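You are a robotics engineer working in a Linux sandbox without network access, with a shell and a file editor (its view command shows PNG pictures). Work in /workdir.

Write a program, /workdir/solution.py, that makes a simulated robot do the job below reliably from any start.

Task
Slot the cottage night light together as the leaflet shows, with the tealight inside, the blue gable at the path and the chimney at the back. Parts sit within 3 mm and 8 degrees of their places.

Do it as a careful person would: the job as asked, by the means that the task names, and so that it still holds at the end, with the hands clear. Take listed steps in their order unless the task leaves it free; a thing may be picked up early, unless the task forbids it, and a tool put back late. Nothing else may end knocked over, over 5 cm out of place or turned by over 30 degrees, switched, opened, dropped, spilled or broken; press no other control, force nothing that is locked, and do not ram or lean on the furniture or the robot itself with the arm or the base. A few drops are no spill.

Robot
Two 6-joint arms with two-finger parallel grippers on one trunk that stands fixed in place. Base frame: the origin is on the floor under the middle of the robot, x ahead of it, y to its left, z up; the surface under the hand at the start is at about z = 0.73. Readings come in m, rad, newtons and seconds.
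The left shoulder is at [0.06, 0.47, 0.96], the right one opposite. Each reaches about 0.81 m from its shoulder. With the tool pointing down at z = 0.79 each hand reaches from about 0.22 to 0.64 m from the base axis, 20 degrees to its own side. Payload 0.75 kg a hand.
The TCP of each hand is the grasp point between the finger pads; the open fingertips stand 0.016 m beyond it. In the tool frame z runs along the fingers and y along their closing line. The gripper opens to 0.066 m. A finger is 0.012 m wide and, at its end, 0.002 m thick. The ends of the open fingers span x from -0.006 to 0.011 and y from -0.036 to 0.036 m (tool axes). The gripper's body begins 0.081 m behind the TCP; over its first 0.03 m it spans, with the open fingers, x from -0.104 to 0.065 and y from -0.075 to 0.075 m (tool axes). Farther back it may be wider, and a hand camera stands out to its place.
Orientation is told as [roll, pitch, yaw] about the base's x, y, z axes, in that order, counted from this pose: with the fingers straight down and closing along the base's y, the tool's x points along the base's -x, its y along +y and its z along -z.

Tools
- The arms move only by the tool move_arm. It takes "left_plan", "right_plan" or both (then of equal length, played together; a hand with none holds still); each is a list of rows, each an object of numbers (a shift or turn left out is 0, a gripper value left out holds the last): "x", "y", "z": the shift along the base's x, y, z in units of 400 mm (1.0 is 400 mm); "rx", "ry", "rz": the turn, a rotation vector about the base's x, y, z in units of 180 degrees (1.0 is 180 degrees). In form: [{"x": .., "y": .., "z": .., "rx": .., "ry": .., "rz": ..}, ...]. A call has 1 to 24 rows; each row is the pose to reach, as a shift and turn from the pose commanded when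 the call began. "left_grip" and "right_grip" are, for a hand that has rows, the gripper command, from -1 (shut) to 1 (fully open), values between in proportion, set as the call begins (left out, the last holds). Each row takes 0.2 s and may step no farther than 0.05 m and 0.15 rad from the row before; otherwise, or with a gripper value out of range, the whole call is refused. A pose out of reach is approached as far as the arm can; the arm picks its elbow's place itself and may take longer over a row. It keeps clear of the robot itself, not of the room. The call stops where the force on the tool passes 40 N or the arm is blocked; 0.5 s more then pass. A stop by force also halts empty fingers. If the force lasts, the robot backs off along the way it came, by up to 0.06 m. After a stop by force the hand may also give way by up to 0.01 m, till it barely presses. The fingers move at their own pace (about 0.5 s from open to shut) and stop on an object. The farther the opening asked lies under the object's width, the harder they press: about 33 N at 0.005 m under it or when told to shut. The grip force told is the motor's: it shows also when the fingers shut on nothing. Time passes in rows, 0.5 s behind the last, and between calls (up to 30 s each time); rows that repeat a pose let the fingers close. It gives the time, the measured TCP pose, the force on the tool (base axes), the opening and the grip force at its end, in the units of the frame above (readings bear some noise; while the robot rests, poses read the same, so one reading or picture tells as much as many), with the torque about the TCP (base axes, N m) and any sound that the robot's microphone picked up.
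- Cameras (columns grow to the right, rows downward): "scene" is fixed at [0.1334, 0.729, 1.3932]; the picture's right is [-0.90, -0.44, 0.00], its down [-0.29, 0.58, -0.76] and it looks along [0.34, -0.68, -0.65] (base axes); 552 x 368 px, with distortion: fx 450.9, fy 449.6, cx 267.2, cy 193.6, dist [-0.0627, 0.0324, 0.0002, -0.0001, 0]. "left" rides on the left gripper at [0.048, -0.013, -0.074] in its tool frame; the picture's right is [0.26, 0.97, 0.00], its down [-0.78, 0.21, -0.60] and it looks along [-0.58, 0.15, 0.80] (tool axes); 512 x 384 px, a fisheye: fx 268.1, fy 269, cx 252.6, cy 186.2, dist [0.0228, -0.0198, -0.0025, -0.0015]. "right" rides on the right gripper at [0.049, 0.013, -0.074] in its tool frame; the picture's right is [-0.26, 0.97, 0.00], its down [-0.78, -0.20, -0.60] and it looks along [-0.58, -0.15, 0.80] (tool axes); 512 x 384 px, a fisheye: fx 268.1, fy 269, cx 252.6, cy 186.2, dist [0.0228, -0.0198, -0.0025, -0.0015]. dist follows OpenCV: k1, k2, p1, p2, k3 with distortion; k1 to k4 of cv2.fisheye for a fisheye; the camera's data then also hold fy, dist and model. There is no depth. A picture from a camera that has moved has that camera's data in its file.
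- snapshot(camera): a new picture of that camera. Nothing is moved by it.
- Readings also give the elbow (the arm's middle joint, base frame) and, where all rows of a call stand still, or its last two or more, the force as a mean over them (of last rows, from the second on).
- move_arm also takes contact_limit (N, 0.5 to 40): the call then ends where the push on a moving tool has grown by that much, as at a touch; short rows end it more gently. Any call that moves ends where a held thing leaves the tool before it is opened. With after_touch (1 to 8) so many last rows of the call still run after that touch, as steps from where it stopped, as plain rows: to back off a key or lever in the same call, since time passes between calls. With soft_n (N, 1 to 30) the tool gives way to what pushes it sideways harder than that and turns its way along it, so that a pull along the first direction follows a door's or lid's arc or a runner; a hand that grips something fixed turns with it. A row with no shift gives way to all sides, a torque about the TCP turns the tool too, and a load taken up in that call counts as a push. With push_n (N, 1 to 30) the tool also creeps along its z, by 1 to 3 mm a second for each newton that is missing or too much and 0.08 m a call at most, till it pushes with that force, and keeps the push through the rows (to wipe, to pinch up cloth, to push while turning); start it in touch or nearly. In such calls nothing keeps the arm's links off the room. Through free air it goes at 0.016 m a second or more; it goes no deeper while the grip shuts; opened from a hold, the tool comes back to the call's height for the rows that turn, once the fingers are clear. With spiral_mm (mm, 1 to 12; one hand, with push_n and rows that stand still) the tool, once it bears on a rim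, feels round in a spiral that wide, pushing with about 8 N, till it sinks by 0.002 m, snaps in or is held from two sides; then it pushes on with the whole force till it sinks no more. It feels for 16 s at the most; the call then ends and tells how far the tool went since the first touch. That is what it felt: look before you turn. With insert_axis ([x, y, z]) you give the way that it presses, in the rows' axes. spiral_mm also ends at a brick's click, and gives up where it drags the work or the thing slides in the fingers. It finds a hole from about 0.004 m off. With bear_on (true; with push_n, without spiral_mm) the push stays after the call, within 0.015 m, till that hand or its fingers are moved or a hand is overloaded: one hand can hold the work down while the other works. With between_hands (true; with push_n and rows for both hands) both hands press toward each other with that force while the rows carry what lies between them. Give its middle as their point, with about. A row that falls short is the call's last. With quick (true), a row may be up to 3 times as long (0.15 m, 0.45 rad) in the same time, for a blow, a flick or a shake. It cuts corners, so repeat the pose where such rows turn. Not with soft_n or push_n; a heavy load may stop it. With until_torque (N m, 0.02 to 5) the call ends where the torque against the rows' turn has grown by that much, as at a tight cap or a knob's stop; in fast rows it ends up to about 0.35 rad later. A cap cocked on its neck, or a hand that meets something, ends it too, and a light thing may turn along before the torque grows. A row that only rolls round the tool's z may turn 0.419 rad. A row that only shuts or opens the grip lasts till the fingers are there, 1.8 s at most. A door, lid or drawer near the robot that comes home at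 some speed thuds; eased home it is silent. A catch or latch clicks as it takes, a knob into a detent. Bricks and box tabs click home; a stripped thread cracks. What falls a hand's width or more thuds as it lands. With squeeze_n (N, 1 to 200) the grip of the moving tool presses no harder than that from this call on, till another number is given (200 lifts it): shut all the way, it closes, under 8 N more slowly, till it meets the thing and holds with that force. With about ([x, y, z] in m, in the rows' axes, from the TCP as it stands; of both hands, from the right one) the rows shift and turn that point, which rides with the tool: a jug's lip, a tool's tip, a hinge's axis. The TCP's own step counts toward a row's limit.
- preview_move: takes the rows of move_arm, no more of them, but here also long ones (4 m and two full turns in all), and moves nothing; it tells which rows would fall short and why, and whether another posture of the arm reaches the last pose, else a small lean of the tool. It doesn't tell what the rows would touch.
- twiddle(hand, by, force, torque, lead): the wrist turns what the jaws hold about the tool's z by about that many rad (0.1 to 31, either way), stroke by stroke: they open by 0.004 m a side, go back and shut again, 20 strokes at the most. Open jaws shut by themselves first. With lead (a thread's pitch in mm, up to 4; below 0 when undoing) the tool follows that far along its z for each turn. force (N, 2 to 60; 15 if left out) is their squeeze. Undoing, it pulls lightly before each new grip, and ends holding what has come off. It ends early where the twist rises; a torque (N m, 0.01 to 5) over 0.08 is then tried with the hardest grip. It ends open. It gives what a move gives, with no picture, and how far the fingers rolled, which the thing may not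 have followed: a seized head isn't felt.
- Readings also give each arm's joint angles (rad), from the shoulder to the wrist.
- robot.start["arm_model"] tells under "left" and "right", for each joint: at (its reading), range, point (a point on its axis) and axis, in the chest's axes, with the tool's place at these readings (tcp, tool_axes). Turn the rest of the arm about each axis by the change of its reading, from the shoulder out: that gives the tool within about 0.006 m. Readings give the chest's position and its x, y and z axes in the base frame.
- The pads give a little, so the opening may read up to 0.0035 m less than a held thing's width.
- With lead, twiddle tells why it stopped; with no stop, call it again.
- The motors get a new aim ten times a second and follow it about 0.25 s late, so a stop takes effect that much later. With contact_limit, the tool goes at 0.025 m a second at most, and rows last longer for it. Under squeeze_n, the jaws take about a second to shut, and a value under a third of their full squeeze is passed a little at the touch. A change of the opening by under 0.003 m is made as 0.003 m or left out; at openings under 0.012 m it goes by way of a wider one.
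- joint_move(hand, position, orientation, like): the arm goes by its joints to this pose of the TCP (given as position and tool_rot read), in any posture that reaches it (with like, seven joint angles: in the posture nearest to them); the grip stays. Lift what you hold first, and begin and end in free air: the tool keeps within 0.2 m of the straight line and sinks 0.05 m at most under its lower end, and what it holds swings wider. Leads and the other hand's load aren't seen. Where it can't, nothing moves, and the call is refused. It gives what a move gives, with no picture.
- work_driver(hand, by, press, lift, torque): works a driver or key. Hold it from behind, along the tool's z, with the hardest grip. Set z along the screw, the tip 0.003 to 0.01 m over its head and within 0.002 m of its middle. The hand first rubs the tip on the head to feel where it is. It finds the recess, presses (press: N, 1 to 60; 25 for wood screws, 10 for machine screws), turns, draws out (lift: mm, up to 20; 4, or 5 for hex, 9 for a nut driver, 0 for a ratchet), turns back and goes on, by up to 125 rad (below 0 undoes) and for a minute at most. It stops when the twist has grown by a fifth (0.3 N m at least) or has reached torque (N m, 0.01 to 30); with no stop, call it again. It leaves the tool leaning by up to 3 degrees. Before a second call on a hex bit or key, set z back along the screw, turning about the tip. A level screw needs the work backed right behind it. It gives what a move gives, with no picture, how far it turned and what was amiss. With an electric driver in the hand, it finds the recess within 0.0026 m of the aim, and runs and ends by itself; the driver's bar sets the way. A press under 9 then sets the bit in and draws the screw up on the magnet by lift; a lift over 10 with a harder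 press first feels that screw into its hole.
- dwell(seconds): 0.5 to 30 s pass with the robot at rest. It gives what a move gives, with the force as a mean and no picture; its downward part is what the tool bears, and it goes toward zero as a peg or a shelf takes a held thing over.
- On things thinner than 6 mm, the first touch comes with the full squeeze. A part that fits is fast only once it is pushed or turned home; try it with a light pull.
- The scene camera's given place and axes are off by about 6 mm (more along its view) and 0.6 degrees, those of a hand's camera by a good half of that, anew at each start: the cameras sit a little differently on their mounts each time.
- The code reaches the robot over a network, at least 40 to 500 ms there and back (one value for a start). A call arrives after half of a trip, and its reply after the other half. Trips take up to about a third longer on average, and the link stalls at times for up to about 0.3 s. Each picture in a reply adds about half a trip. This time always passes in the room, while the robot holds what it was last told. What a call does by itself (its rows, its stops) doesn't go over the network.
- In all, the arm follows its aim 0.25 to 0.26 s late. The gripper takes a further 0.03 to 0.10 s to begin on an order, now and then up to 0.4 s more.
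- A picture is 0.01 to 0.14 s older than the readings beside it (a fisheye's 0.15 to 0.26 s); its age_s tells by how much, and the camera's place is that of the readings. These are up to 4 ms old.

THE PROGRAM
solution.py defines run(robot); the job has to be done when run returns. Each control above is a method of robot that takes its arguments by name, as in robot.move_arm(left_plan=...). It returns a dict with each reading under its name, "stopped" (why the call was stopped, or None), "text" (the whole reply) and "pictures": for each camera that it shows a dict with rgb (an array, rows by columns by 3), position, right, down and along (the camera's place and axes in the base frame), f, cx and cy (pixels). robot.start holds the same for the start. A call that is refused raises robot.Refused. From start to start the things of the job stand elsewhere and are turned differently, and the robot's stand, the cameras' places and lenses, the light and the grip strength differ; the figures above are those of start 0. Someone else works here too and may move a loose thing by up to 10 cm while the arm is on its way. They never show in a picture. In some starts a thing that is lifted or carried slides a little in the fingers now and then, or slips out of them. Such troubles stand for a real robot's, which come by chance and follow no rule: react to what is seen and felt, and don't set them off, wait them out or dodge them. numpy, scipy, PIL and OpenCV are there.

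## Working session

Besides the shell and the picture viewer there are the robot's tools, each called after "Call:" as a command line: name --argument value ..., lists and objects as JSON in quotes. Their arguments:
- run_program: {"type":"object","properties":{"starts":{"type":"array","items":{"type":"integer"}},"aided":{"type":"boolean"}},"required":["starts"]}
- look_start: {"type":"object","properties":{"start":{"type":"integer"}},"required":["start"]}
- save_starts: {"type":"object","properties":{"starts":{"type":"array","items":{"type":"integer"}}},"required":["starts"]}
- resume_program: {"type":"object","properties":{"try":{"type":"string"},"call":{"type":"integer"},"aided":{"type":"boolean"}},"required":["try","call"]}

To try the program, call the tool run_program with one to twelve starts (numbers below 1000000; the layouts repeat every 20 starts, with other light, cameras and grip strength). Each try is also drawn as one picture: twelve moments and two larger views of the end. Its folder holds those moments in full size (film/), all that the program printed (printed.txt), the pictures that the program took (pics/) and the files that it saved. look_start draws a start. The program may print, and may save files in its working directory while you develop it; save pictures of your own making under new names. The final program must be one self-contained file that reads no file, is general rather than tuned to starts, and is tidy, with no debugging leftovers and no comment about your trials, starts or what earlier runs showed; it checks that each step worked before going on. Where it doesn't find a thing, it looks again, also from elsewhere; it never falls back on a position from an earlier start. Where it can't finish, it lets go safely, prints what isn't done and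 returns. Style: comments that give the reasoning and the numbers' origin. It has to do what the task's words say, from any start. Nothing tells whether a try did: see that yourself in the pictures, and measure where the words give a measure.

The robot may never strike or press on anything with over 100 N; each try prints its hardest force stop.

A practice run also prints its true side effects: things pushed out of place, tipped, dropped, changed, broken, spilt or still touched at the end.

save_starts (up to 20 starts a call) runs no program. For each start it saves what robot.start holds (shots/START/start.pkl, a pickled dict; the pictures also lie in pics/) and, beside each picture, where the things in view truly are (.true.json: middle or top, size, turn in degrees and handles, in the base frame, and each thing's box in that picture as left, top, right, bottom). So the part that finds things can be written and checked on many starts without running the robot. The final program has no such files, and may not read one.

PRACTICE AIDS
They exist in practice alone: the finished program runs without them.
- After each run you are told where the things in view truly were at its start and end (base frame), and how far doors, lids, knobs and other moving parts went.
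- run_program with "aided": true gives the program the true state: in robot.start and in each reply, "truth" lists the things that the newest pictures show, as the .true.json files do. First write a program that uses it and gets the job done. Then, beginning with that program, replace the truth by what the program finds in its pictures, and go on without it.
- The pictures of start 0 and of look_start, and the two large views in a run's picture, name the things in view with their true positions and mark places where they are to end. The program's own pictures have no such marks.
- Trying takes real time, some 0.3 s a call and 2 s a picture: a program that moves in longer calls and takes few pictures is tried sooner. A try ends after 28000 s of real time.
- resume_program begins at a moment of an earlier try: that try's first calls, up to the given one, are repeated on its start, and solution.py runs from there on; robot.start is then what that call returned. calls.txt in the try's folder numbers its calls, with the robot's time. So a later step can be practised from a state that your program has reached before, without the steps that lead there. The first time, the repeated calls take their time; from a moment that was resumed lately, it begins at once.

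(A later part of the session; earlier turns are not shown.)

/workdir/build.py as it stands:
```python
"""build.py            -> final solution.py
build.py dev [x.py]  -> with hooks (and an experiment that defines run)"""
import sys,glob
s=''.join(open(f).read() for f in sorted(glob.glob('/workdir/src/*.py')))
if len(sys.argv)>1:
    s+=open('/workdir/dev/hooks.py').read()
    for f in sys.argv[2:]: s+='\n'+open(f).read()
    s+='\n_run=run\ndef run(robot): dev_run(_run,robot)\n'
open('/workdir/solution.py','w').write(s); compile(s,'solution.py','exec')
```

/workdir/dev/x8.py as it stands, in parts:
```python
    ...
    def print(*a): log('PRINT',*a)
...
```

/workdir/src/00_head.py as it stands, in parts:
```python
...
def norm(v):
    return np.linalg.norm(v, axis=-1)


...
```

Call:
run_program --starts '[70,71,72,73,74,75,76,77,78,79,80,81]' --aided false

```text
start 70: the program ran to its end; ended at 2387 s after 1364 calls; force stops 0; side effects: none; picture: runs/033_start70/film.png
truly, at the start (base frame, m): cottage base middle [0.432, -0.017, 0.738], turned 12.0 degrees; door gable middle [0.495, 0.313, 0.783], turned -96.0 degrees; side wall panel middle [0.428, 0.32, 0.76], turned -96.0 degrees; tabbed tree half middle [0.365, 0.326, 0.769], turned -96.0 degrees; picket fence middle [0.304, 0.332, 0.753], turned -96.0 degrees; window gable middle [0.483, 0.194, 0.783], turned -96.0 degrees; side wall panel middle [0.417, 0.2, 0.76], turned -96.0 degrees; tabbed tree half middle [0.353, 0.206, 0.769], turned -96.0 degrees; picket fence middle [0.292, 0.212, 0.753], turned -96.0 degrees; pointed tree half middle [0.43, -0.416, 0.769], turned -97.0 degrees; pointed tree half middle [0.495, -0.424, 0.769], turned -97.0 degrees; battery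 tealight middle [0.366, -0.195, 0.756], turned 67.0 degrees; cottage roof middle [0.52, -0.264, 0.772], turned -96.0 degrees; chimney pot middle [0.399, -0.512, 0.743], turned -113.0 degrees; snowman figure middle [0.487, -0.52, 0.755], turned -156.0 degrees; wall board middle [0.393, 0.263, 0.736], turned -96.0 degrees
truly, at the end (base frame, m): cottage base middle [0.348, 0.048, 0.738], turned 2.0 degrees; door gable middle [0.349, 0.038, 0.785], turned 2.0 degrees; side wall panel middle [0.312, 0.069, 0.772], turned -88.0 degrees; tabbed tree half middle [0.26, 0.071, 0.771], turned 2.0 degrees; picket fence middle [0.415, -0.015, 0.755], turned -178.0 degrees; window gable middle [0.347, 0.102, 0.785], turned 2.0 degrees; side wall panel middle [0.384, 0.071, 0.772], turned -88.0 degrees; tabbed tree half middle [0.436, 0.076, 0.771], turned 1.0 degrees; picket fence middle [0.285, -0.018, 0.755], turned -178.0 degrees; pointed tree half middle [0.26, 0.071, 0.781], turned 91.0 degrees; pointed tree half middle [0.436, 0.076, 0.781], turned -88.0 degrees; cottage roof middle [0.348, 0.071, 0.826], turned 2.0 degrees; chimney pot middle [0.347, 0.103, 0.864], turned -142.0 degrees; snowman figure middle [0.274, 0.016, 0.762], turned 40.0 degrees; roof board middle [0.409, -0.338, 0.736], turned -97.0 degrees; wall board middle [0.391, 0.264, 0.736], turned -95.0 degrees
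couldn't find the tealight and the roof
The night light is put together.

start 71: the program ran to its end; ended at 1707 s after 1279 calls; force stops 0; side effects: none; picture: runs/033_start71/film.png
truly, at the start (base frame, m): cottage base middle [0.41, 0.124, 0.738], turned 15.0 degrees; door gable middle [0.493, 0.484, 0.783], turned -85.0 degrees; side wall panel middle [0.426, 0.479, 0.76], turned -85.0 degrees; tabbed tree half middle [0.363, 0.474, 0.769], turned -85.0 degrees; picket fence middle [0.302, 0.469, 0.753], turned -85.0 degrees; window gable middle [0.503, 0.365, 0.783], turned -85.0 degrees; side wall panel middle [0.436, 0.359, 0.76], turned -85.0 degrees; tabbed tree half middle [0.373, 0.354, 0.769], turned -85.0 degrees; picket fence middle [0.311, 0.349, 0.753], turned -85.0 degrees; pointed tree half middle [0.521, -0.27, 0.769], turned -90.0 degrees; battery tealight middle [0.407, -0.054, 0.75], turned 57.0 degrees; cottage roof middle [0.486, -0.15, 0.778], turned -90.0 degrees; chimney pot middle [0.312, -0.18, 0.755], turned 17.0 degrees; snowman figure middle [0.528, -0.027, 0.755], turned 150.0 degrees; wall board middle [0.401, 0.417, 0.736], turned -85.0 degrees; roof board middle [0.426, -0.195, 0.736], turned -90.0 degrees
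truly, at the end (base frame, m): cottage base middle [0.343, 0.048, 0.738], turned 3.0 degrees; door gable middle [0.344, 0.038, 0.785], turned -177.0 degrees; side wall panel middle [0.307, 0.068, 0.772], turned 93.0 degrees; tabbed tree half middle [0.254, 0.069, 0.771], turned 3.0 degrees; picket fence middle [0.411, -0.014, 0.755], turned -177.0 degrees; window gable middle [0.341, 0.102, 0.785], turned 3.0 degrees; side wall panel middle [0.379, 0.072, 0.772], turned -87.0 degrees; tabbed tree half middle [0.43, 0.077, 0.771], turned -178.0 degrees; picket fence middle [0.282, -0.02, 0.755], turned -177.0 degrees; pointed tree half middle [0.255, 0.069, 0.781], turned -87.0 degrees; pointed tree half middle [0.43, 0.077, 0.781], turned -88.0 degrees; cottage roof middle [0.342, 0.071, 0.826], turned 3.0 degrees; chimney pot middle [0.341, 0.102, 0.864], turned -70.0 degrees; snowman figure middle [0.27, 0.015, 0.762], turned 155.0 degrees; wall board middle [0.401, 0.417, 0.736], turned -86.0 degrees; roof board middle [0.426, -0.195, 0.736], turned -90.0 degrees
the tealight isn't where it was
The night light is put together.

start 72: the program ran to its end; ended at 1929 s after 1247 calls; force stops 0; side effects: none; picture: runs/033_start72/film.png
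truly, at the start (base frame, m): cottage base middle [0.481, 0.078, 0.738], turned -93.0 degrees; door gable middle [0.469, 0.424, 0.783], turned -84.0 degrees; side wall panel middle [0.402, 0.418, 0.76], turned -84.0 degrees; tabbed tree half middle [0.339, 0.412, 0.769], turned -84.0 degrees; picket fence middle [0.278, 0.406, 0.753], turned -84.0 degrees; window gable middle [0.48, 0.305, 0.783], turned -84.0 degrees; side wall panel middle [0.414, 0.298, 0.76], turned -84.0 degrees; tabbed tree half middle [0.35, 0.292, 0.769], turned -84.0 degrees; picket fence middle [0.289, 0.286, 0.753], turned -84.0 degrees; pointed tree half middle [0.445, -0.315, 0.769], turned -90.0 degrees; pointed tree half middle [0.51, -0.315, 0.769], turned -90.0 degrees; battery tealight middle [0.304, -0.068, 0.75], turned -21.0 degrees; cottage roof middle [0.338, -0.283, 0.778], turned 104.0 degrees; chimney pot middle [0.571, -0.327, 0.743], turned -34.0 degrees; snowman figure middle [0.391, -0.422, 0.755], turned -61.0 degrees; roof board middle [0.415, -0.24, 0.736], turned -90.0 degrees
truly, at the end (base frame, m): cottage base middle [0.339, 0.048, 0.738], turned -2.0 degrees; door gable middle [0.339, 0.038, 0.785], turned -2.0 degrees; side wall panel middle [0.304, 0.071, 0.772], turned -92.0 degrees; tabbed tree half middle [0.252, 0.076, 0.771], turned -2.0 degrees; picket fence middle [0.402, -0.019, 0.755], turned 178.0 degrees; window gable middle [0.341, 0.102, 0.785], turned -2.0 degrees; side wall panel middle [0.376, 0.069, 0.772], turned -92.0 degrees; tabbed tree half middle [0.428, 0.07, 0.771], turned 178.0 degrees; picket fence middle [0.272, -0.015, 0.755], turned 178.0 degrees; pointed tree half middle [0.252, 0.076, 0.781], turned 88.0 degrees; pointed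 tree half middle [0.428, 0.071, 0.781], turned -92.0 degrees; cottage roof middle [0.34, 0.071, 0.826], turned -2.0 degrees; chimney pot middle [0.341, 0.103, 0.864], turned 9.0 degrees; snowman figure middle [0.263, 0.02, 0.762], turned 115.0 degrees; wall board middle [0.378, 0.355, 0.736], turned -84.0 degrees; roof board middle [0.415, -0.24, 0.736], turned -90.0 degrees
The night light is put together.

start 73: the program ran to its end; ended at 2113 s after 1341 calls; force stops 0; side effects: none; picture: runs/033_start73/film.png
truly, at the start (base frame, m): cottage base middle [0.493, 0.015, 0.738], turned 77.0 degrees; door gable middle [0.552, 0.363, 0.783], turned -93.0 degrees; side wall panel middle [0.485, 0.367, 0.76], turned -93.0 degrees; tabbed tree half middle [0.422, 0.371, 0.769], turned -93.0 degrees; picket fence middle [0.36, 0.375, 0.753], turned -93.0 degrees; window gable middle [0.545, 0.243, 0.783], turned -93.0 degrees; side wall panel middle [0.478, 0.247, 0.76], turned -93.0 degrees; tabbed tree half middle [0.414, 0.251, 0.769], turned -93.0 degrees; picket fence middle [0.353, 0.255, 0.753], turned -93.0 degrees; pointed tree half middle [0.464, -0.403, 0.769], turned -96.0 degrees; pointed tree half middle [0.529, -0.41, 0.769], turned -96.0 degrees; battery tealight middle [0.357, -0.204, 0.762], turned -165.0 degrees; cottage roof middle [0.543, -0.258, 0.778], turned -20.0 degrees; chimney pot middle [0.565, -0.359, 0.755], turned 155.0 degrees; snowman figure middle [0.314, -0.02, 0.755], turned -165.0 degrees; wall board middle [0.452, 0.309, 0.736], turned -93.0 degrees
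truly, at the end (base frame, m): cottage base middle [0.352, 0.051, 0.738], turned 1.0 degrees; door gable middle [0.352, 0.041, 0.785], turned 1.0 degrees; side wall panel middle [0.316, 0.073, 0.772], turned -89.0 degrees; tabbed tree half middle [0.264, 0.075, 0.771], turned 1.0 degrees; picket fence middle [0.418, -0.013, 0.755], turned -179.0 degrees; window gable middle [0.352, 0.105, 0.785], turned 0.0 degrees; side wall panel middle [0.388, 0.073, 0.772], turned -89.0 degrees; tabbed tree half middle [0.44, 0.078, 0.771], turned -179.0 degrees; picket fence middle [0.289, -0.015, 0.755], turned -179.0 degrees; pointed tree half middle [0.265, 0.075, 0.781], turned 91.0 degrees; pointed tree half middle [0.441, 0.078, 0.781], turned -89.0 degrees; cottage roof middle [0.352, 0.073, 0.826], turned 1.0 degrees; chimney pot middle [0.352, 0.105, 0.864], turned -98.0 degrees; snowman figure middle [0.278, 0.02, 0.762], turned -13.0 degrees; roof board middle [0.442, -0.325, 0.736], turned -97.0 degrees; wall board middle [0.451, 0.309, 0.736], turned -94.0 degrees
The night light is put together.

start 74: the program ran to its end; ended at 1846 s after 1347 calls; force stops 0; side effects: none; picture: runs/033_start74/film.png
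truly, at the start (base frame, m): cottage base middle [0.486, 0.044, 0.738], turned -93.0 degrees; door gable middle [0.486, 0.427, 0.783], turned -89.0 degrees; side wall panel middle [0.419, 0.426, 0.76], turned -89.0 degrees; tabbed tree half middle [0.355, 0.425, 0.769], turned -89.0 degrees; picket fence middle [0.294, 0.424, 0.753], turned -89.0 degrees; window gable middle [0.487, 0.307, 0.783], turned -89.0 degrees; side wall panel middle [0.42, 0.306, 0.76], turned -89.0 degrees; tabbed tree half middle [0.357, 0.305, 0.769], turned -89.0 degrees; picket fence middle [0.296, 0.305, 0.753], turned -89.0 degrees; pointed tree half middle [0.425, -0.329, 0.769], turned -87.0 degrees; pointed tree half middle [0.49, -0.325, 0.769], turned -87.0 degrees; battery tealight middle [0.305, -0.237, 0.762], turned -160.0 degrees; cottage roof middle [0.475, -0.187, 0.778], turned 17.0 degrees; chimney pot middle [0.337, -0.085, 0.743], turned -125.0 degrees; snowman figure middle [0.574, -0.392, 0.755], turned 180.0 degrees; roof board middle [0.39, -0.256, 0.736], turned -87.0 degrees
truly, at the end (base frame, m): cottage base middle [0.357, 0.052, 0.738], turned 0.0 degrees; door gable middle [0.357, 0.041, 0.785], turned 0.0 degrees; side wall panel middle [0.322, 0.073, 0.772], turned -90.0 degrees; tabbed tree half middle [0.269, 0.077, 0.771], turned 0.0 degrees; picket fence middle [0.422, -0.014, 0.755], turned -180.0 degrees; window gable middle [0.357, 0.105, 0.785], turned 0.0 degrees; side wall panel middle [0.394, 0.073, 0.772], turned -90.0 degrees; tabbed tree half middle [0.445, 0.076, 0.771], turned 180.0 degrees; picket fence middle [0.292, -0.013, 0.755], turned -180.0 degrees; pointed tree half middle [0.269, 0.077, 0.781], turned 90.0 degrees;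 pointed tree half middle [0.444, 0.076, 0.782], turned -90.0 degrees; cottage roof middle [0.357, 0.074, 0.826], turned 0.0 degrees; chimney pot middle [0.358, 0.106, 0.864], turned -127.0 degrees; snowman figure middle [0.282, 0.022, 0.762], turned -165.0 degrees; wall board middle [0.389, 0.365, 0.736], turned -89.0 degrees; roof board middle [0.389, -0.256, 0.736], turned -87.0 degrees
the pointed tree half sticks 3 mm above its place
The night light is put together.

start 75: the program ran to its end; ended at 2175 s after 1481 calls; force stops 0; side effects: none; picture: runs/033_start75/film.png
truly, at the start (base frame, m): cottage base middle [0.494, 0.028, 0.738], turned -92.0 degrees; door gable middle [0.536, 0.365, 0.783], turned -87.0 degrees; side wall panel middle [0.469, 0.361, 0.76], turned -87.0 degrees; tabbed tree half middle [0.405, 0.358, 0.769], turned -87.0 degrees; picket fence middle [0.344, 0.354, 0.753], turned -87.0 degrees; window gable middle [0.542, 0.245, 0.783], turned -87.0 degrees; side wall panel middle [0.475, 0.241, 0.76], turned -87.0 degrees; tabbed tree half middle [0.412, 0.238, 0.769], turned -87.0 degrees; picket fence middle [0.351, 0.235, 0.753], turned -87.0 degrees; pointed tree half middle [0.495, -0.365, 0.769], turned -90.0 degrees; pointed tree half middle [0.56, -0.365, 0.769], turned -90.0 degrees; battery tealight middle [0.362, -0.126, 0.75], turned -79.0 degrees; cottage roof middle [0.472, -0.197, 0.778], turned -59.0 degrees; chimney pot middle [0.341, -0.218, 0.755], turned 104.0 degrees; snowman figure middle [0.529, -0.457, 0.755], turned 78.0 degrees; wall board middle [0.442, 0.3, 0.736], turned -87.0 degrees
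truly, at the end (base frame, m): cottage base middle [0.35, 0.055, 0.738], turned -2.0 degrees; door gable middle [0.35, 0.045, 0.785], turned -1.0 degrees; side wall panel middle [0.315, 0.078, 0.772], turned -91.0 degrees; tabbed tree half middle [0.263, 0.083, 0.771], turned -2.0 degrees; picket fence middle [0.413, -0.012, 0.755], turned 178.0 degrees; window gable middle [0.352, 0.109, 0.785], turned -1.0 degrees; side wall panel middle [0.387, 0.076, 0.772], turned -91.0 degrees; tabbed tree half middle [0.439, 0.078, 0.771], turned 178.0 degrees; picket fence middle [0.283, -0.008, 0.755], turned 178.0 degrees; pointed tree half middle [0.263, 0.083, 0.781], turned 89.0 degrees; pointed tree half middle [0.439, 0.078, 0.781], turned -92.0 degrees; cottage roof middle [0.351, 0.078, 0.826], turned -1.0 degrees; chimney pot middle [0.352, 0.109, 0.864], turned 13.0 degrees; snowman figure middle [0.274, 0.027, 0.762], turned 92.0 degrees; wall board middle [0.441, 0.3, 0.736], turned -87.0 degrees; roof board middle [0.463, -0.291, 0.736], turned -91.0 degrees
the pointed tree half sticks 4 mm above its place
The night light is put together.

start 76: the program ran to its end; ended at 1982 s after 1337 calls; force stops 0; side effects: none; picture: runs/033_start76/film.png
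truly, at the start (base frame, m): cottage base middle [0.493, 0.033, 0.738], turned -91.0 degrees; door gable middle [0.555, 0.429, 0.783], turned -84.0 degrees; side wall panel middle [0.489, 0.422, 0.76], turned -84.0 degrees; tabbed tree half middle [0.426, 0.415, 0.769], turned -84.0 degrees; picket fence middle [0.365, 0.408, 0.753], turned -84.0 degrees; window gable middle [0.569, 0.31, 0.783], turned -84.0 degrees; side wall panel middle [0.502, 0.302, 0.76], turned -84.0 degrees; tabbed tree half middle [0.439, 0.295, 0.769], turned -84.0 degrees; picket fence middle [0.378, 0.288, 0.753], turned -84.0 degrees; pointed tree half middle [0.481, -0.329, 0.769], turned -98.0 degrees; pointed tree half middle [0.545, -0.338, 0.769], turned -98.0 degrees; battery tealight middle [0.358, -0.067, 0.75], turned 123.0 degrees; cottage roof middle [0.528, -0.214, 0.778], turned -98.0 degrees; chimney pot middle [0.533, -0.128, 0.743], turned -129.0 degrees; snowman figure middle [0.291, -0.072, 0.755], turned -153.0 degrees; roof board middle [0.462, -0.25, 0.736], turned -98.0 degrees
truly, at the end (base frame, m): cottage base middle [0.34, 0.051, 0.738], turned -3.0 degrees; door gable middle [0.34, 0.041, 0.785], turned -4.0 degrees; side wall panel middle [0.306, 0.075, 0.772], turned -93.0 degrees; tabbed tree half middle [0.253, 0.081, 0.771], turned -3.0 degrees; picket fence middle [0.401, -0.018, 0.755], turned 177.0 degrees; window gable middle [0.343, 0.104, 0.785], turned -3.0 degrees; side wall panel middle [0.378, 0.07, 0.772], turned -93.0 degrees; tabbed tree half middle [0.429, 0.071, 0.771], turned 177.0 degrees; picket fence middle [0.272, -0.011, 0.755], turned 177.0 degrees; pointed tree half middle [0.254, 0.081, 0.781], turned -93.0 degrees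; pointed tree half middle [0.428, 0.071, 0.781], turned -93.0 degrees; cottage roof middle [0.341, 0.073, 0.826], turned -3.0 degrees; chimney pot middle [0.343, 0.105, 0.865], turned -129.0 degrees; snowman figure middle [0.264, 0.025, 0.762], turned -4.0 degrees; wall board middle [0.465, 0.359, 0.736], turned -84.0 degrees; roof board middle [0.462, -0.25, 0.736], turned -98.0 degrees
the fingers met something on their way to the base
The night light is put together.

start 77: the program ran to its end; ended at 1968 s after 1207 calls; force stops 0; side effects: none; picture: runs/033_start77/film.png
truly, at the start (base frame, m): cottage base middle [0.406, -0.021, 0.738], turned 102.0 degrees; door gable middle [0.468, 0.331, 0.783], turned -88.0 degrees; side wall panel middle [0.402, 0.328, 0.76], turned -88.0 degrees; tabbed tree half middle [0.338, 0.326, 0.769], turned -88.0 degrees; picket fence middle [0.277, 0.324, 0.753], turned -88.0 degrees; window gable middle [0.473, 0.211, 0.783], turned -88.0 degrees; side wall panel middle [0.406, 0.209, 0.76], turned -88.0 degrees; tabbed tree half middle [0.343, 0.206, 0.769], turned -88.0 degrees; picket fence middle [0.281, 0.204, 0.753], turned -88.0 degrees; pointed tree half middle [0.407, -0.438, 0.769], turned -89.0 degrees; pointed tree half middle [0.472, -0.437, 0.769], turned -89.0 degrees; battery tealight middle [0.275, -0.31, 0.762], turned 110.0 degrees; cottage roof middle [0.459, -0.268, 0.772], turned 81.0 degrees; chimney pot middle [0.323, -0.447, 0.755], turned -27.0 degrees; snowman figure middle [0.333, -0.197, 0.755], turned -88.0 degrees; wall board middle [0.374, 0.267, 0.736], turned -88.0 degrees
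truly, at the end (base frame, m): cottage base middle [0.339, 0.051, 0.738], turned 1.0 degrees; door gable middle [0.339, 0.041, 0.785], turned 1.0 degrees; side wall panel middle [0.302, 0.072, 0.772], turned -89.0 degrees; tabbed tree half middle [0.25, 0.074, 0.771], turned 1.0 degrees; picket fence middle [0.405, -0.013, 0.755], turned -178.0 degrees; window gable middle [0.338, 0.105, 0.785], turned 1.0 degrees; side wall panel middle [0.375, 0.074, 0.772], turned -89.0 degrees; tabbed tree half middle [0.426, 0.078, 0.771], turned -179.0 degrees; picket fence middle [0.275, -0.016, 0.755], turned -179.0 degrees; pointed tree half middle [0.25, 0.073, 0.781], turned 92.0 degrees; pointed tree half middle [0.426, 0.079, 0.781], turned 92.0 degrees; cottage roof middle [0.338, 0.073, 0.826], turned 1.0 degrees; chimney pot middle [0.338, 0.106, 0.864], turned -101.0 degrees; snowman figure middle [0.265, 0.02, 0.762], turned 64.0 degrees; roof board middle [0.376, -0.364, 0.736], turned -89.0 degrees; wall board middle [0.374, 0.267, 0.736], turned -88.0 degrees
The night light is put together.

start 78: the program ran to its end; ended at 2279 s after 1351 calls; force stops 0; side effects: none; picture: runs/033_start78/film.png
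truly, at the start (base frame, m): cottage base middle [0.461, 0.015, 0.738], turned -156.0 degrees; door gable middle [0.54, 0.371, 0.783], turned -91.0 degrees; side wall panel middle [0.473, 0.372, 0.76], turned -91.0 degrees; tabbed tree half middle [0.409, 0.374, 0.769], turned -91.0 degrees; picket fence middle [0.348, 0.376, 0.753], turned -91.0 degrees; window gable middle [0.537, 0.251, 0.783], turned -91.0 degrees; side wall panel middle [0.47, 0.253, 0.76], turned -91.0 degrees; tabbed tree half middle [0.406, 0.254, 0.769], turned -91.0 degrees; picket fence middle [0.345, 0.256, 0.753], turned -91.0 degrees; pointed tree half middle [0.511, -0.361, 0.769], turned -90.0 degrees; pointed tree half middle [0.576, -0.361, 0.769], turned -90.0 degrees; battery tealight middle [0.39, -0.195, 0.762], turned -90.0 degrees; cottage roof middle [0.418, -0.298, 0.778], turned -160.0 degrees; chimney pot middle [0.523, -0.451, 0.743], turned -164.0 degrees; snowman figure middle [0.411, -0.509, 0.755], turned -43.0 degrees; wall board middle [0.441, 0.313, 0.736], turned -91.0 degrees
truly, at the end (base frame, m): cottage base middle [0.34, 0.047, 0.738], turned -2.0 degrees; door gable middle [0.34, 0.037, 0.785], turned -2.0 degrees; side wall panel middle [0.305, 0.069, 0.772], turned -92.0 degrees; tabbed tree half middle [0.253, 0.075, 0.771], turned -2.0 degrees; picket fence middle [0.402, -0.021, 0.755], turned 178.0 degrees; window gable middle [0.342, 0.1, 0.785], turned -2.0 degrees; side wall panel middle [0.377, 0.067, 0.772], turned -92.0 degrees; tabbed tree half middle [0.428, 0.069, 0.771], turned 178.0 degrees; picket fence middle [0.273, -0.016, 0.755], turned 178.0 degrees; pointed tree half middle [0.252, 0.075, 0.781], turned -92.0 degrees;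 pointed tree half middle [0.429, 0.069, 0.781], turned -92.0 degrees; cottage roof middle [0.341, 0.07, 0.826], turned -2.0 degrees; chimney pot middle [0.343, 0.101, 0.864], turned 173.0 degrees; snowman figure middle [0.264, 0.019, 0.762], turned 151.0 degrees; wall board middle [0.441, 0.314, 0.736], turned -92.0 degrees; roof board middle [0.48, -0.287, 0.736], turned -90.0 degrees
the pointed tree half sticks 5 mm above its place
The night light is put together.

start 79: the program ran to its end; ended at 1919 s after 1354 calls; force stops 0; side effects: none; picture: runs/033_start79/film.png
truly, at the start (base frame, m): cottage base middle [0.477, 0.09, 0.738], turned -91.0 degrees; door gable middle [0.506, 0.42, 0.783], turned -94.0 degrees; side wall panel middle [0.44, 0.425, 0.76], turned -94.0 degrees; tabbed tree half middle [0.376, 0.429, 0.769], turned -94.0 degrees; picket fence middle [0.315, 0.433, 0.753], turned -94.0 degrees; window gable middle [0.498, 0.3, 0.783], turned -94.0 degrees; side wall panel middle [0.431, 0.305, 0.76], turned -94.0 degrees; tabbed tree half middle [0.368, 0.309, 0.769], turned -94.0 degrees; picket fence middle [0.307, 0.314, 0.753], turned -94.0 degrees; pointed tree half middle [0.445, -0.315, 0.769], turned -90.0 degrees; pointed tree half middle [0.51, -0.315, 0.769], turned -90.0 degrees; battery tealight middle [0.406, -0.175, 0.762], turned 28.0 degrees; cottage roof middle [0.512, -0.143, 0.772], turned 102.0 degrees; chimney pot middle [0.459, -0.399, 0.743], turned -135.0 degrees; snowman figure middle [0.49, -0.479, 0.755], turned 2.0 degrees; roof board middle [0.415, -0.24, 0.736], turned -90.0 degrees
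truly, at the end (base frame, m): cottage base middle [0.349, 0.052, 0.738], turned -1.0 degrees; door gable middle [0.349, 0.042, 0.785], turned -1.0 degrees; side wall panel middle [0.314, 0.075, 0.772], turned -91.0 degrees; tabbed tree half middle [0.262, 0.079, 0.771], turned -1.0 degrees; picket fence middle [0.414, -0.014, 0.755], turned 179.0 degrees; window gable middle [0.35, 0.106, 0.785], turned -1.0 degrees; side wall panel middle [0.386, 0.073, 0.772], turned -91.0 degrees; tabbed tree half middle [0.438, 0.076, 0.771], turned 179.0 degrees; picket fence middle [0.283, -0.012, 0.755], turned 179.0 degrees; pointed tree half middle [0.261, 0.079, 0.781], turned 89.0 degrees; pointed tree half middle [0.438, 0.076, 0.781], turned -91.0 degrees; cottage roof middle [0.35, 0.074, 0.826], turned -1.0 degrees; chimney pot middle [0.35, 0.106, 0.864], turned 178.0 degrees; snowman figure middle [0.273, 0.023, 0.762], turned -151.0 degrees; wall board middle [0.406, 0.367, 0.736], turned -94.0 degrees; roof board middle [0.414, -0.24, 0.736], turned -90.0 degrees
the snowman sticks 3 mm above its place
The night light is put together.

start 80: the program ran to its end; ended at 1712 s after 1227 calls; force stops 0; side effects: none; picture: runs/033_start80/film.png
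truly, at the start (base frame, m): cottage base middle [0.483, -0.01, 0.738], turned -95.0 degrees; door gable middle [0.476, 0.388, 0.783], turned -78.0 degrees; side wall panel middle [0.41, 0.374, 0.76], turned -78.0 degrees; tabbed tree half middle [0.348, 0.36, 0.769], turned -78.0 degrees; picket fence middle [0.288, 0.348, 0.753], turned -78.0 degrees; window gable middle [0.501, 0.27, 0.783], turned -78.0 degrees; side wall panel middle [0.435, 0.256, 0.76], turned -78.0 degrees; tabbed tree half middle [0.373, 0.243, 0.769], turned -78.0 degrees; picket fence middle [0.313, 0.23, 0.753], turned -78.0 degrees; pointed tree half middle [0.443, -0.36, 0.769], turned -91.0 degrees; pointed tree half middle [0.508, -0.361, 0.769], turned -91.0 degrees; battery tealight middle [0.464, -0.259, 0.762], turned -98.0 degrees; cottage roof middle [0.583, -0.396, 0.772], turned -73.0 degrees; chimney pot middle [0.596, -0.224, 0.743], turned 88.0 degrees; snowman figure middle [0.432, -0.471, 0.755], turned -146.0 degrees; wall board middle [0.394, 0.309, 0.736], turned -78.0 degrees
truly, at the end (base frame, m): cottage base middle [0.336, 0.05, 0.738], turned -1.0 degrees; door gable middle [0.336, 0.04, 0.785], turned -1.0 degrees; side wall panel middle [0.301, 0.073, 0.772], turned -91.0 degrees; tabbed tree half middle [0.249, 0.077, 0.771], turned -1.0 degrees; picket fence middle [0.4, -0.016, 0.755], turned 179.0 degrees; window gable middle [0.337, 0.103, 0.785], turned -1.0 degrees; side wall panel middle [0.372, 0.071, 0.772], turned -91.0 degrees; tabbed tree half middle [0.425, 0.074, 0.771], turned 179.0 degrees; picket fence middle [0.27, -0.014, 0.755], turned 179.0 degrees; pointed tree half middle [0.249, 0.077, 0.781], turned 89.0 degrees; pointed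 tree half middle [0.425, 0.074, 0.782], turned -91.0 degrees; cottage roof middle [0.337, 0.072, 0.826], turned -1.0 degrees; chimney pot middle [0.338, 0.104, 0.865], turned 168.0 degrees; snowman figure middle [0.26, 0.021, 0.762], turned 41.0 degrees; wall board middle [0.393, 0.309, 0.736], turned -78.0 degrees; roof board middle [0.414, -0.284, 0.736], turned -91.0 degrees
the fingers met something on their way to the base
the right arm was stopped: stopped in row 22 (right hand): the held thing left the tool; the commanded pose is now the measured one
The night light is put together.

start 81: the program ran to its end; ended at 1918 s after 1272 calls; force stops 0; side effects: none; picture: runs/033_start81/film.png
truly, at the start (base frame, m): cottage base middle [0.491, 0.025, 0.738], turned -91.0 degrees; door gable middle [0.554, 0.368, 0.783], turned -90.0 degrees; side wall panel middle [0.487, 0.368, 0.76], turned -90.0 degrees; tabbed tree half middle [0.423, 0.368, 0.769], turned -90.0 degrees; picket fence middle [0.362, 0.368, 0.753], turned -90.0 degrees; window gable middle [0.554, 0.248, 0.783], turned -90.0 degrees; side wall panel middle [0.487, 0.248, 0.76], turned -90.0 degrees; tabbed tree half middle [0.423, 0.248, 0.769], turned -90.0 degrees; picket fence middle [0.362, 0.248, 0.753], turned -90.0 degrees; pointed tree half middle [0.474, -0.351, 0.769], turned -89.0 degrees; pointed tree half middle [0.539, -0.35, 0.769], turned -89.0 degrees; battery tealight middle [0.403, -0.161, 0.762], turned -107.0 degrees; cottage roof middle [0.517, -0.187, 0.772], turned 84.0 degrees; chimney pot middle [0.321, -0.267, 0.755], turned 133.0 degrees; snowman figure middle [0.459, -0.5, 0.755], turned 132.0 degrees; wall board middle [0.457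, 0.308, 0.736], turned -90.0 degrees
truly, at the end (base frame, m): cottage base middle [0.343, 0.048, 0.738], turned -1.0 degrees; door gable middle [0.343, 0.038, 0.785], turned 0.0 degrees; side wall panel middle [0.307, 0.071, 0.772], turned -91.0 degrees; tabbed tree half middle [0.255, 0.075, 0.771], turned -1.0 degrees; picket fence middle [0.406, -0.018, 0.755], turned 180.0 degrees; window gable middle [0.343, 0.102, 0.785], turned 0.0 degrees; side wall panel middle [0.379, 0.071, 0.772], turned -91.0 degrees; tabbed tree half middle [0.431, 0.072, 0.771], turned 179.0 degrees; picket fence middle [0.277, -0.016, 0.755], turned 179.0 degrees; pointed tree half middle [0.255, 0.075, 0.781], turned -91.0 degrees; pointed tree half middle [0.432, 0.073, 0.781], turned -91.0 degrees; cottage roof middle [0.343, 0.071, 0.826], turned 0.0 degrees; chimney pot middle [0.343, 0.104, 0.864], turned 13.0 degrees; snowman figure middle [0.268, 0.02, 0.762], turned -19.0 degrees; wall board middle [0.455, 0.308, 0.736], turned -90.0 degrees; roof board middle [0.443, -0.276, 0.736], turned -89.0 degrees
The night light is put together.
```

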